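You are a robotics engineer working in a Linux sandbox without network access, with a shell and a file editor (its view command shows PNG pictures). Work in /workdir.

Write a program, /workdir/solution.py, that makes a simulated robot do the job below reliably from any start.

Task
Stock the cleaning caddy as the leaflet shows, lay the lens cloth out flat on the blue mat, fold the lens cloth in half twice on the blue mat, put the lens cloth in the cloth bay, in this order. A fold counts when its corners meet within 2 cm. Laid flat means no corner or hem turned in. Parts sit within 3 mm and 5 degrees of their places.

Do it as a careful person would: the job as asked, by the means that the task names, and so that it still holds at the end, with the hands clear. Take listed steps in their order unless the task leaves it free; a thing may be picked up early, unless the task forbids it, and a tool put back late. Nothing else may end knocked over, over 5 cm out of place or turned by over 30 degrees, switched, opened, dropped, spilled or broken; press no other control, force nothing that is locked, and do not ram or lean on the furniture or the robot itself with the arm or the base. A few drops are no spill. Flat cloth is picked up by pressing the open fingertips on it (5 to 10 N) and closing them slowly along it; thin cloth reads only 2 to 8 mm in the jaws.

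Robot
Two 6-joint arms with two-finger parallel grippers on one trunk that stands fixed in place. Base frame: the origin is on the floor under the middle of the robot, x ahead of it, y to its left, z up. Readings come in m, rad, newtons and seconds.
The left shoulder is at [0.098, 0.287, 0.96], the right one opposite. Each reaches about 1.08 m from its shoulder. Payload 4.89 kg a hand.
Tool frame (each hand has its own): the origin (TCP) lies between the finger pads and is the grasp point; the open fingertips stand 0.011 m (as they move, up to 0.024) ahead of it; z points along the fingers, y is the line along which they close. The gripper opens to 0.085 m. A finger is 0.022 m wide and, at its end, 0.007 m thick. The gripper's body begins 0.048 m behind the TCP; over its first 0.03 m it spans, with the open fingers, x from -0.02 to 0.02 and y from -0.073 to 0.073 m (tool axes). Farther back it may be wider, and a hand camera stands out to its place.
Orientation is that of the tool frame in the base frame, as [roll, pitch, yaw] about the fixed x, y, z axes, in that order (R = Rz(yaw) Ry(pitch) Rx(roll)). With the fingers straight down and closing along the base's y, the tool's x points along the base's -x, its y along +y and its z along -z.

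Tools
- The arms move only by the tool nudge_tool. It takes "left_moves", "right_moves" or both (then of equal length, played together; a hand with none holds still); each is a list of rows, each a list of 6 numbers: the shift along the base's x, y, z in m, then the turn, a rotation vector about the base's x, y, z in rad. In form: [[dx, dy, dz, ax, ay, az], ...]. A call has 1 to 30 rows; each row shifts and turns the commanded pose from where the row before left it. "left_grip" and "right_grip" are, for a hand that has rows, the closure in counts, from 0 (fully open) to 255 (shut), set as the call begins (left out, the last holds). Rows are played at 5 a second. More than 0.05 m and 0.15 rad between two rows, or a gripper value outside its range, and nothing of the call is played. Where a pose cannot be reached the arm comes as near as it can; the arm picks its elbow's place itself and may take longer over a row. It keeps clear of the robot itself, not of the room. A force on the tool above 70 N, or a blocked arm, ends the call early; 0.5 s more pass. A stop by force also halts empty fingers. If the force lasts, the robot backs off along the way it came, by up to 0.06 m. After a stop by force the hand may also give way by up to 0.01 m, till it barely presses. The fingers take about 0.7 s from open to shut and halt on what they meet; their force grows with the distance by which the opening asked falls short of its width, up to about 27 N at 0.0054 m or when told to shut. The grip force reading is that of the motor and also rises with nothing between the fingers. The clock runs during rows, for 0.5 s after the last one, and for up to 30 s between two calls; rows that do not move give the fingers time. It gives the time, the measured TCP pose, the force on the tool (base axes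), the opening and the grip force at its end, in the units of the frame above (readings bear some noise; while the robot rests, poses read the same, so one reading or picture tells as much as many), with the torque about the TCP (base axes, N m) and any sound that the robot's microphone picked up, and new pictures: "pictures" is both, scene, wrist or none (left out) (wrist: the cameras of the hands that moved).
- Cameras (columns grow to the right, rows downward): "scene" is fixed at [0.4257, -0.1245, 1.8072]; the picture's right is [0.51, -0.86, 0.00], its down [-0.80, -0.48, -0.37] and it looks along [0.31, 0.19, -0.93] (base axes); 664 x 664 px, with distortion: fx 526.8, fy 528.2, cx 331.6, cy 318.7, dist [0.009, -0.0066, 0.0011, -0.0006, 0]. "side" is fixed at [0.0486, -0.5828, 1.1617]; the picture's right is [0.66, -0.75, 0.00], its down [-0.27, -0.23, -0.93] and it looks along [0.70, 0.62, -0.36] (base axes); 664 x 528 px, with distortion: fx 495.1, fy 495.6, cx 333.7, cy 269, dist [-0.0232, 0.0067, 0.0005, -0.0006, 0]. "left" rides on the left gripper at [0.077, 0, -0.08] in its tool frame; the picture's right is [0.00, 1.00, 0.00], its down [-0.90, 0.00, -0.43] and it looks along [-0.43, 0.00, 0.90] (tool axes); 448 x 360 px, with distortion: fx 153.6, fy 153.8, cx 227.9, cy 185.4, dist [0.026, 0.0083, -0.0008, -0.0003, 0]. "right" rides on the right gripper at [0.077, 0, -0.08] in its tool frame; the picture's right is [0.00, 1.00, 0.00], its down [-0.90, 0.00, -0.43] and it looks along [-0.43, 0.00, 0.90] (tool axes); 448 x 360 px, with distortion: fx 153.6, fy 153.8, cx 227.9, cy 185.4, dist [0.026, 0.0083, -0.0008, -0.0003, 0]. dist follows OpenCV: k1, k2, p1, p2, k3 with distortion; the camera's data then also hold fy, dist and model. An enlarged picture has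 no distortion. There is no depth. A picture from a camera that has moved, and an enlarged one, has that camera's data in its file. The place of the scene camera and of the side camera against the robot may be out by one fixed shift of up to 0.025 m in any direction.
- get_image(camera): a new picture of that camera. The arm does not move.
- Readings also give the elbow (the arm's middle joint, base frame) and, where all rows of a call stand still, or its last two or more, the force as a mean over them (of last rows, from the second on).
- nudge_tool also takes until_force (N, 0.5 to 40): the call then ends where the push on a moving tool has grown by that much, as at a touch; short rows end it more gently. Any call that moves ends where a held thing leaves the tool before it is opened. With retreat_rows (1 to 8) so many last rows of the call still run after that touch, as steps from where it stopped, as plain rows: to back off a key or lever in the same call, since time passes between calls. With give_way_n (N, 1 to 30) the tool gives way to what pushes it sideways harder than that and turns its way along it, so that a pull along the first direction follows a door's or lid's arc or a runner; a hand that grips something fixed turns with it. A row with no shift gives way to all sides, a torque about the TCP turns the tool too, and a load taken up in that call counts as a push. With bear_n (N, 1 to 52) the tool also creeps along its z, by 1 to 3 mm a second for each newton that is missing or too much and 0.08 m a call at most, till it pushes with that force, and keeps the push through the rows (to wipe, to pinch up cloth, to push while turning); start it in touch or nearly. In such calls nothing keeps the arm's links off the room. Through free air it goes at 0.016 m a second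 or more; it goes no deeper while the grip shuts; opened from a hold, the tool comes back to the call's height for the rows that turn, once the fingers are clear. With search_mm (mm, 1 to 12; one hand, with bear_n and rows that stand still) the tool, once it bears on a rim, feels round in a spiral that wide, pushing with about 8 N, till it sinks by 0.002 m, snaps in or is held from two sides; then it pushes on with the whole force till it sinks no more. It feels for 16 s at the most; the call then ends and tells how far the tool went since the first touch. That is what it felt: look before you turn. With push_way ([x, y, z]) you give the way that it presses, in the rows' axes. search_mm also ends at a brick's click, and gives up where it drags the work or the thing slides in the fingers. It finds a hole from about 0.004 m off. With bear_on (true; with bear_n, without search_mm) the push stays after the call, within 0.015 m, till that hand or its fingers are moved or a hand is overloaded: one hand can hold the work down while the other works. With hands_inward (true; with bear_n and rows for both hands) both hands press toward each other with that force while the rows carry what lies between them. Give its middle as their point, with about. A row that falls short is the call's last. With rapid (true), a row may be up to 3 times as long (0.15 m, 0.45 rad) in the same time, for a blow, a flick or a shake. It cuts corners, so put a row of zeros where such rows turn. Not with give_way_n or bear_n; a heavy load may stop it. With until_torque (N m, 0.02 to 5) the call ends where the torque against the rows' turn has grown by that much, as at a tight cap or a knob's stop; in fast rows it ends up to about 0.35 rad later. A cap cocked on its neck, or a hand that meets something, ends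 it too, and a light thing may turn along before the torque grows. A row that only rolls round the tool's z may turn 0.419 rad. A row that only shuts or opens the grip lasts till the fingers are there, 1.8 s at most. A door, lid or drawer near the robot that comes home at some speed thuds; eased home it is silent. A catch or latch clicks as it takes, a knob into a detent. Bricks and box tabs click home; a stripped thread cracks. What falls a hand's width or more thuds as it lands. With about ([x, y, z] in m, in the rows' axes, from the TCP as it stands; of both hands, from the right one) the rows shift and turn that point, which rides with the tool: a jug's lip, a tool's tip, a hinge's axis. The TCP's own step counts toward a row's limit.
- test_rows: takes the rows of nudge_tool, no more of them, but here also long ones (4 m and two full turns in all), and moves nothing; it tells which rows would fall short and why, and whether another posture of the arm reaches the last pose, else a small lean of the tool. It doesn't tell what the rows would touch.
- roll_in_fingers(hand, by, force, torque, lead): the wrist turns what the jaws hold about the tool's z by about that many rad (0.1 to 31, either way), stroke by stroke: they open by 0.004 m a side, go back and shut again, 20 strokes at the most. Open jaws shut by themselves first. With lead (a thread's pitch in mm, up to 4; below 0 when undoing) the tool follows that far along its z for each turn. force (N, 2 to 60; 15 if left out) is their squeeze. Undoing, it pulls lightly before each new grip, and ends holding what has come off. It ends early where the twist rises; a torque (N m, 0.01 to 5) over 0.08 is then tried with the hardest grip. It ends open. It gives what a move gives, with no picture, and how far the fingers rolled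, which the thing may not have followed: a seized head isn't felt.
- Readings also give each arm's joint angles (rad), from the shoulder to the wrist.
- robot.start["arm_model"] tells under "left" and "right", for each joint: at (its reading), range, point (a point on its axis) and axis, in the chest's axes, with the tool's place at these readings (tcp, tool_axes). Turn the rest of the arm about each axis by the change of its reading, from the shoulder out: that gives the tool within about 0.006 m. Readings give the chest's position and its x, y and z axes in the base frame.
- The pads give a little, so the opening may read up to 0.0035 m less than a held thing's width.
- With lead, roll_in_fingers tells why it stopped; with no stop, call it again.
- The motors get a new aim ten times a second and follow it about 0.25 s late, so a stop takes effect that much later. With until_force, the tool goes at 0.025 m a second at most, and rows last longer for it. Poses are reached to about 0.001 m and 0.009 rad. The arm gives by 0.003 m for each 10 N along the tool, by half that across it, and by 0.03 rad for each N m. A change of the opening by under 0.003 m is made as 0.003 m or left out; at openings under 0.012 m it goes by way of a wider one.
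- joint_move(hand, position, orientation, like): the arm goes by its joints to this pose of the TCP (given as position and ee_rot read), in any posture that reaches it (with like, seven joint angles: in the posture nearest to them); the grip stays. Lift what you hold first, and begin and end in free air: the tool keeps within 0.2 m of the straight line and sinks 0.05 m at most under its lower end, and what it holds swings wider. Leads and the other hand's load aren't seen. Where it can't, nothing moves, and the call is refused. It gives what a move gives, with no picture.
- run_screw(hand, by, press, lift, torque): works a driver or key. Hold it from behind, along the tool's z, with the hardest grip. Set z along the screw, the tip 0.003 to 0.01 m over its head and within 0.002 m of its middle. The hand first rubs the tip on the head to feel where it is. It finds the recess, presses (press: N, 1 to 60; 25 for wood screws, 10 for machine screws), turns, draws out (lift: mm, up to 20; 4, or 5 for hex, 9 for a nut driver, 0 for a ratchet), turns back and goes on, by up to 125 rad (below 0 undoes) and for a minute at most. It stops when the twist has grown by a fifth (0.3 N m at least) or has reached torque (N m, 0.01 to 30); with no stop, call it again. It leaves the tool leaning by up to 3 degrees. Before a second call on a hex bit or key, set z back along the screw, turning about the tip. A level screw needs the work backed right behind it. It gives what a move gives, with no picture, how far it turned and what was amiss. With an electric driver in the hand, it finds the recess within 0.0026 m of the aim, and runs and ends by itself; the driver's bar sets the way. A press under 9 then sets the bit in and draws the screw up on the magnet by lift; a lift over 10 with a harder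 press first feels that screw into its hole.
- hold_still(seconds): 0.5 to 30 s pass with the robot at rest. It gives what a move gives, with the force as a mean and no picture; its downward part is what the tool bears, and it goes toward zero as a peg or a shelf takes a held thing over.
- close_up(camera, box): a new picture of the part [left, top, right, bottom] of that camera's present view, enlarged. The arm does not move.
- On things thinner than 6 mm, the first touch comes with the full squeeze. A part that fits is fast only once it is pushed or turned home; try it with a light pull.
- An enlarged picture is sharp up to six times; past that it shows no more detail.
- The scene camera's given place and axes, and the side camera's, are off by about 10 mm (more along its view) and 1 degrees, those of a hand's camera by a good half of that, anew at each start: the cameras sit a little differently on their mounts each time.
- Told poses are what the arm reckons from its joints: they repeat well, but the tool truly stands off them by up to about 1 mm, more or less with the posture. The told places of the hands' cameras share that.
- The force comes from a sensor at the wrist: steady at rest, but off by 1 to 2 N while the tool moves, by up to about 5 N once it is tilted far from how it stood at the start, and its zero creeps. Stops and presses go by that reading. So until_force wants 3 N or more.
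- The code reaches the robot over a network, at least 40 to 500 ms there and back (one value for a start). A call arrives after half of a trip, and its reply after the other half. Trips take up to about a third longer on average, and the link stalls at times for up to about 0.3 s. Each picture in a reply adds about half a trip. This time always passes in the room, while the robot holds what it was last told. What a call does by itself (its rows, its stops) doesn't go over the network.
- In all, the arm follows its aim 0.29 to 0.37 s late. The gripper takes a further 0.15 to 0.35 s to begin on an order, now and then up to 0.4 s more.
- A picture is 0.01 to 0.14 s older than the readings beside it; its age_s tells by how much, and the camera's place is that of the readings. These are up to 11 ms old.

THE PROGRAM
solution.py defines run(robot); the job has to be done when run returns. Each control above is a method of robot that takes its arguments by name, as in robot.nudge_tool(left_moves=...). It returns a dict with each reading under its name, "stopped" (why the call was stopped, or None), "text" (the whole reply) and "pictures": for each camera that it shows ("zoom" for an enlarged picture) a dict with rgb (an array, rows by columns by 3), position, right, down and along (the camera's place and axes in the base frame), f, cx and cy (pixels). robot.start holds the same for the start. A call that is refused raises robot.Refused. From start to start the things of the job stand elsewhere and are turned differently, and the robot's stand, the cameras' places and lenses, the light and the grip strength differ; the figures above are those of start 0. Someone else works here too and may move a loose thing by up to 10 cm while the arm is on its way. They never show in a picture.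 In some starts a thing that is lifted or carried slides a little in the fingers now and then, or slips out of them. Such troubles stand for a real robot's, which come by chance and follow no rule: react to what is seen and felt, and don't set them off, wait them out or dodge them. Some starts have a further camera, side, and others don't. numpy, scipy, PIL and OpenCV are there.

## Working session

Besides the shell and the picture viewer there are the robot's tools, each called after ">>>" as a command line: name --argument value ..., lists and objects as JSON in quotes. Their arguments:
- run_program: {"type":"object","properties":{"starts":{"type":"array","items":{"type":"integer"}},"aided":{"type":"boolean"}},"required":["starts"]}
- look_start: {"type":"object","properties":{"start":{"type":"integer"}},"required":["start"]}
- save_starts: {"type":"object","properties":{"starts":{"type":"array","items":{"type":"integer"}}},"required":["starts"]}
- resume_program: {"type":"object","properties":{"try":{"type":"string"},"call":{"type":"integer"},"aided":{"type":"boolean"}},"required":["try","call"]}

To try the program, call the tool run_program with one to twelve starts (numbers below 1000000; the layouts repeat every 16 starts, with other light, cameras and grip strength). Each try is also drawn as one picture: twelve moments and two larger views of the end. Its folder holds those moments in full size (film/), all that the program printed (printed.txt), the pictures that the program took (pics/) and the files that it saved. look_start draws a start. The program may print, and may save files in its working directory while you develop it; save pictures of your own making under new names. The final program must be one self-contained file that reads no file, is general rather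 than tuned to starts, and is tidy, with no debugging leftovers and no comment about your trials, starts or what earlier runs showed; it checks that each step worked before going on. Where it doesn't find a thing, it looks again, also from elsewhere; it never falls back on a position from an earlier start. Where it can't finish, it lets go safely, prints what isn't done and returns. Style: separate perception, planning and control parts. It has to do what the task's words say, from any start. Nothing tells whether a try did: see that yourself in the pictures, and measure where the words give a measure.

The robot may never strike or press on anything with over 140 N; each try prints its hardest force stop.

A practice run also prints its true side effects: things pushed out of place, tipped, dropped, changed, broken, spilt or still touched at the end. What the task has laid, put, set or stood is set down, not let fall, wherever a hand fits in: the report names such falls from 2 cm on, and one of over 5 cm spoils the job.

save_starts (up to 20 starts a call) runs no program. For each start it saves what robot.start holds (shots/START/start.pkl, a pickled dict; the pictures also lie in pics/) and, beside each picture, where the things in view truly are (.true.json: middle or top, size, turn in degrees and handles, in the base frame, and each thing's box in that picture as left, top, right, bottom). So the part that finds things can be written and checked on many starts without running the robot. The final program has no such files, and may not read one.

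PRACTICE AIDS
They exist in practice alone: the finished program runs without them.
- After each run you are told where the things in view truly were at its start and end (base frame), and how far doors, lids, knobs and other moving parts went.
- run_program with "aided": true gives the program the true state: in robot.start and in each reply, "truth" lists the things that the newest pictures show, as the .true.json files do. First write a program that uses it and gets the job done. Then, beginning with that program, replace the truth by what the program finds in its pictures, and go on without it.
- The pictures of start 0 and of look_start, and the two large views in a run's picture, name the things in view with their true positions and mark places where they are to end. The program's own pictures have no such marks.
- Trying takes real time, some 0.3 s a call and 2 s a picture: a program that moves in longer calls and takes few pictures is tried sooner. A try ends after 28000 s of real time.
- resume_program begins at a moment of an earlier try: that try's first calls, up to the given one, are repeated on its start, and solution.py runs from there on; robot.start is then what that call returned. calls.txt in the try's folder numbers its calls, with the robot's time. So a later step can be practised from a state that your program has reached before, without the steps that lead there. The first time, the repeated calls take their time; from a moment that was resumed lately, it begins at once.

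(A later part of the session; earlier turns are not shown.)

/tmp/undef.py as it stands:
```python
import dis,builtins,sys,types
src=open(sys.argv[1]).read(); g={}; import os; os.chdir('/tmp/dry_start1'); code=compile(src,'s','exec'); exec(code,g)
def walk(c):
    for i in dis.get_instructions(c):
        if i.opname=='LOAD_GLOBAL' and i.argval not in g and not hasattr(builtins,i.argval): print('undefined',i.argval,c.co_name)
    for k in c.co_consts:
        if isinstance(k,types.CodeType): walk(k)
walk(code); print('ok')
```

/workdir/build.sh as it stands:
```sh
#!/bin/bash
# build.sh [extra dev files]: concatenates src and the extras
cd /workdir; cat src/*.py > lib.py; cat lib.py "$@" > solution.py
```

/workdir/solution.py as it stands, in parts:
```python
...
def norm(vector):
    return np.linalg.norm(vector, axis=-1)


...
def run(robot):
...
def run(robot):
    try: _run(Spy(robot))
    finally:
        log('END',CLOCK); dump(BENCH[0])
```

```bash
cd /workdir && ./build.sh && python3 /tmp/undef.py /workdir/solution.py; grep -nE "open\(|log\(|pickle|truth|TRUTH|imwrite|import " solution.py; python3 -c "
exec(open('/workdir/solution.py').read()); print(run)"; python3 - <<'E'
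import numpy as np
C={256:[[0.778,-0.324,0.773],[0.766,-0.321,0.745],[0.785,-0.331,0.763],[0.782,-0.318,0.761]],257:[[0.766,-0.389,0.773],[0.774,-0.376,0.746],[0.774,-0.388,0.762],[0.768,-0.386,0.769]],258:[[0.822,-0.337,0.753],[0.822,-0.342,0.746],[0.822,-0.35,0.745],[0.827,-0.344,0.751]],259:[[0.825,-0.388,0.757],[0.724,-0.283,0.747],[0.835,-0.383,0.746],[0.819,-0.4,0.754]],260:[[0.777,-0.344,0.766],[0.772,-0.344,0.747],[0.783,-0.344,0.755],[0.779,-0.342,0.764]],261:[[0.797,-0.34,0.766],[0.757,-0.331,0.746],[0.797,-0.347,0.746],[0.79,-0.35,0.766]],263:[[0.81,-0.397,0.768],[0.818,-0.382,0.746],[0.822,-0.4,0.754],[0.824,-0.39,0.762]],264:[[0.789,-0.344,0.774],[0.779,-0.341,0.746],[0.78,-0.347,0.766],[0.779,-0.344,0.77]],265:[[0.771,-0.344,0.766],[0.767,-0.335,0.755],[0.77,-0.349,0.748],[0.775,-0.345,0.76]],266:[[0.779,-0.335,0.758],[0.753,-0.346,0.745],[0.782,-0.33,0.747],[0.785,-0.339,0.753]]}
for s,T in C.items():
    T=np.array(T); D=T[:,None]-T; print(s,round(np.linalg.norm(D[...,:2],axis=-1).max()*1000,1),round(np.linalg.norm(D,axis=-1).max()*1000,1))
E
for s in 256 257 258 259 260 261 262 263 264 265 266 267; do echo == $s; grep -E "stopped|held False|not put|follow failed" runs/056_start$s/log.txt | cut -c1-110 | head -7; done; grep -B4 -A2 -E "70|force" runs/056_start266/log.txt | grep -B4 -A2 "stopped" | cut -c1-140 | head -24
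```

```text
ok
5:from dataclasses import dataclass, field, replace
6:from functools import cached_property, partial
7:from itertools import product
9:import cv2
10:import numpy as np
11:from scipy.ndimage import maximum_filter1d, uniform_filter1d
12:from scipy.optimize import least_squares
13:from scipy.sparse import csgraph, csr_matrix
14:from scipy.spatial.transform import Rotation
247:        logs = np.log((cv2.GaussianBlur(self.rgb, (0, 0), 0.7) + 8) / (bench + 8)).astype(np.float32)
260:        logs = np.log(self.rgb + 20)
266:        slopes = np.gradient(cv2.GaussianBlur(np.log(self.rgb + 20), (0, 0), blur), axis=(0, 1))
364:    logs = np.log(rgb + 8)
740:    plan = cv2.GaussianBlur(np.log(view.sample(pixels).mean(axis=-1) + 20), (0, 0), 0.7)
<function run at 0x7f8fa1941bc0>
256 21.5 30.6
257 15.3 31.0
258 13.0 15.3
259 150.7 150.9
260 11.0 19.6
261 43.1 45.6
263 18.4 27.8
264 10.4 29.9
265 14.3 18.7
266 33.1 33.7
== 256
== 257
   [117 177] stopped: stopped in row 10 (left hand): the held thing left the tool; the commanded pose is now t
   held False 0.00 [0. 0. 0.]
   not put
== 258
== 259
   [57 108] stopped: stopped in row 10 (left hand): the held thing left the tool; the commanded pose is now th
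   held False 0.00 [0. 0. 0.]
   not put
== 260
== 261
   [225 390] stopped: stopped in row 3 (left hand): the held thing left the tool; the commanded pose is now th
== 262
   [350 658] stopped: stopped in row 2 (right hand): the held thing left the tool; the commanded pose is now t
   [445 853] stopped: stopped in row 2 (right hand): the held thing left the tool; the commanded pose is now t
== 263
== 264
== 265
   [106 151] stopped: stopped in row 3 (left hand): it sank and bears again, or is held from two sides; the co
== 266
   [90 164] stopped: stopped in row 6 (left hand): the force on the tool passed its limit at 70 N (the reading
   [112 205] stopped: stopped in row 3 (left hand): it sank and bears again, or is held from two sides; the co
== 267
   [109 164] stopped: stopped in row 8 (left hand): the held thing left the tool; the commanded pose is now th
   held False 0.00 [0. 0. 0.]
   not put
[57 110]  > stock_part rinse bottle
   held True 0.65 [0.    0.    0.002]
[72 134]  > stock_part lens cleaner bottle
[87 158]  > stock_part loupe
   [90 164] stopped: stopped in row 6 (left hand): the force on the tool passed its limit at 70 N (the readings are from 
    shut 0.0 [0.7405 0.323  0.7923]
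   not taken
```

```bash
cd /workdir && for s in 262 267; do echo == $s; sed -n '/fold_once/,$p' runs/056_start$s/log.txt | grep -E " t[0-9]+ |PINCH|overhang|come_over|MOVED|follow|> fold|> lay_in|> lift" | cut -c1-125 | head -48; done
```

```text
== 262
[211 399]  > fold_once
   PINCH True [0.0024, 0.002]
[232 441] t4 f1 spread 0.454 open {} chords [0.29  0.14  0.299 0.141] size [0.146 0.31 ] flat False 
   overhang [0.0102 0.0114]
[243 463]  > fold_again
   overhang [0.0102 0.0114]
   PINCH True [0.0029, 0.0024]
[254 483] t5 f1 spread 0.472 open {} chords [0.275 0.146 0.276 0.15 ] size [0.154 0.307] flat False 
[262 499] t6 f2 spread 0.257 open {} chords [0.14  0.144 0.142 0.161] size [0.15  0.164] flat False 
[275 522] t7 f2 spread 0.256 open {} chords [0.143 0.139 0.142 0.16 ] size [0.15  0.163] flat False 
[295 549] t8 f2 spread 0.257 open {} chords [0.143 0.14  0.142 0.16 ] size [0.15  0.163] flat False 
[295 549]  > lift_folded
   PINCH True [0.0029]
   PINCH True [0.0033]
[323 605]  > lay_in_bay
[336 634] t9 bay spread 0.220 open {} chords [0.13  0.118 0.133 0.164] size [0.152 0.168] flat False room 0.003
[355 665] t10 bay spread 0.230 open {} chords [0.125 0.128 0.137 0.164] size [0.158 0.167] flat False room 0.003
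[358 667] t11 bay spread 0.232 open {} chords [0.127 0.129 0.137 0.164] size [0.158 0.168] flat False room 0.002
   PINCH True [0.0033]
[376 707] t12 x spread 0.255 open {} chords [0.127 0.186 0.115 0.162] size [0.143 0.221] flat False 
[399 735] t13 x spread 0.255 open {} chords [0.127 0.185 0.115 0.162] size [0.143 0.221] flat False 
   PINCH True [0.002]
[410 764] t14 x spread 0.295 open {} chords [0.199 0.112 0.284 0.125] size [0.125 0.326] flat False 
   PINCH True [0.0033]
[424 802] t15 x spread 0.448 open {} chords [0.152 0.251 0.265 0.237] size [0.184 0.395] flat False 
   PINCH True [0.002]
[439 837] t16 x spread 0.449 open {} chords [0.042 0.289 0.238 0.344] size [0.239 0.309] flat False 
   PINCH False [0.0348]
[451 862] t17 x spread 0.456 open {} chords [0.175 0.28  0.23  0.212] size [0.23  0.308] flat False 
   PINCH True [0.0024]
[467 904] t18 r1 spread 0.803 open {} chords [0.255 0.261 0.286 0.3  ] size [0.289 0.306] flat False 
   PINCH True [0.0015, 0.0015]
[484 943] t19 r1 spread 0.883 open {} chords [0.284 0.279 0.271 0.277] size [0.297 0.299] flat False 
[499 970] t20 r1 spread 0.907 open {} chords [0.284 0.289 0.283 0.285] size [0.298 0.303] flat False 
[514 996] t21 r1 spread 0.934 open {} chords [0.287 0.291 0.292 0.286] size [0.298 0.31 ] flat True 
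[514 996]  > fold_once
   PINCH True [0.0029, 0.0015]
[535 1040] t22 f1 spread 0.465 open {} chords [0.283 0.134 0.295 0.143] size [0.152 0.305] flat False 
   overhang [0.0209 0.0206]
[546 1063]  > fold_again
   overhang [0.0209 0.0206]
   MOVED
[553 1074] t23 f1 spread 0.465 open {} chords [0.279 0.137 0.295 0.143] size [0.152 0.303] flat False 
   overhang [0.021  0.0206]
[564 1098]  > fold_again
   overhang [0.021  0.0206]
   MOVED
[571 1109] t24 f1 spread 0.465 open {} chords [0.279 0.137 0.295 0.143] size [0.152 0.303] flat False 
== 267
[227 394]  > fold_once
   PINCH True [0.0024, 0.0019]
[249 437] t4 f1 spread 0.463 open {} chords [0.288 0.134 0.299 0.145] size [0.149 0.313] flat False 
   overhang [0.0106 0.0135]
[260 457]  > fold_again
   overhang [0.0106 0.0135]
   MOVED
[267 468] t5 x spread 0.278 open {} chords [0.267 0.09  0.177 0.144] size [0.135 0.301] flat False 
[270 469] t6 x spread 0.279 open {} chords [0.267 0.091 0.18  0.14 ] size [0.135 0.302] flat False 
[279 472] t7 x spread 0.279 open {} chords [0.267 0.091 0.18  0.141] size [0.135 0.302] flat False 
   PINCH True [0.0024]
[290 503] t8 x spread 0.304 open {} chords [0.154 0.243 0.073 0.235] size [0.144 0.306] flat False 
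   PINCH True [0.0032]
[304 535] t9 x spread 0.274 open {} chords [0.171 0.263 0.222 0.187] size [0.123 0.387] flat False 
   PINCH True [0.0029]
[319 564] t10 x spread 0.429 open {} chords [0.266 0.138 0.121 0.369] size [0.188 0.375] flat False 
   PINCH True [0.0024]
[335 600] t11 r1 spread 0.821 open {} chords [0.256 0.261 0.278 0.29 ] size [0.285 0.306] flat False 
   PINCH True [0.0016, 0.0016]
[352 635] t12 r1 spread 0.902 open {} chords [0.263 0.255 0.278 0.285] size [0.296 0.303] flat False 
[367 658] t13 r1 spread 0.895 open {} chords [0.273 0.26  0.278 0.289] size [0.297 0.304] flat False 
[382 682] t14 r1 spread 0.929 open {} chords [0.283 0.289 0.283 0.291] size [0.3   0.313] flat True 
[382 682]  > fold_once
   PINCH True [0.0024, 0.0024]
[404 723] t15 f1 spread 0.463 open {} chords [0.272 0.132 0.303 0.134] size [0.15  0.311] flat False 
   overhang [0.0272 0.0058]
[415 743]  > fold_again
   overhang [0.0272 0.0058]
   PINCH True [0.0032, 0.0032]
[426 766] t16 f1 spread 0.434 open {} chords [0.276 0.131 0.274 0.15 ] size [0.152 0.298] flat False 
[434 781] t17 f2 spread 0.242 open {} chords [0.145 0.141 0.139 0.149] size [0.152 0.152] flat False 
[447 801] t18 f2 spread 0.236 open {} chords [0.14  0.14  0.139 0.148] size [0.148 0.152] flat False 
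[467 830] t19 f2 spread 0.237 open {} chords [0.14  0.142 0.138 0.149] size [0.148 0.152] flat False 
[467 830]  > lift_folded
   PINCH True [0.004]
   PINCH True [0.004]
[495 876]  > lay_in_bay
[508 902] t20 bay spread 0.189 open {} chords [0.12  0.129 0.131 0.145] size [0.139 0.15 ] flat False room 0.016
[527 928] t21 bay spread 0.207 open {} chords [0.132 0.136 0.136 0.145] size [0.146 0.148] flat False room 0.011
[530 929] t22 bay spread 0.209 open {} chords [0.133 0.137 0.136 0.147] size [0.147 0.149] flat False room 0.010
   PINCH True [0.0032]
[548 965] t23 f2 spread 0.152 open {} chords [0.094 0.142 0.122 0.107] size [0.126 0.144] flat False 
[571 994] t24 f2 spread 0.153 open {} chords [0.093 0.143 0.123 0.107] size [0.125 0.144] flat False 
   PINCH True [0.0032]
[582 1019] t25 x spread 0.101 open {} chords [0.092 0.134 0.133 0.05 ] size [0.106 0.153] flat False 
   PINCH True [0.0029]
[596 1054] t26 x spread 0.332 open {} chords [0.134 0.221 0.247 0.122] size [0.16  0.312] flat False 
   PINCH True [0.0083]
```

```bash
cd /workdir && python3 -c "import ast;s=open('solution.py').read();ast.parse(s);print('parses',len(s.splitlines()),'lines; run defined:', 'def run(robot' in s)"; grep -nE "open\(|pickle|imwrite|truth" solution.py | head
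```

```text
parses 2669 lines; run defined: True
```

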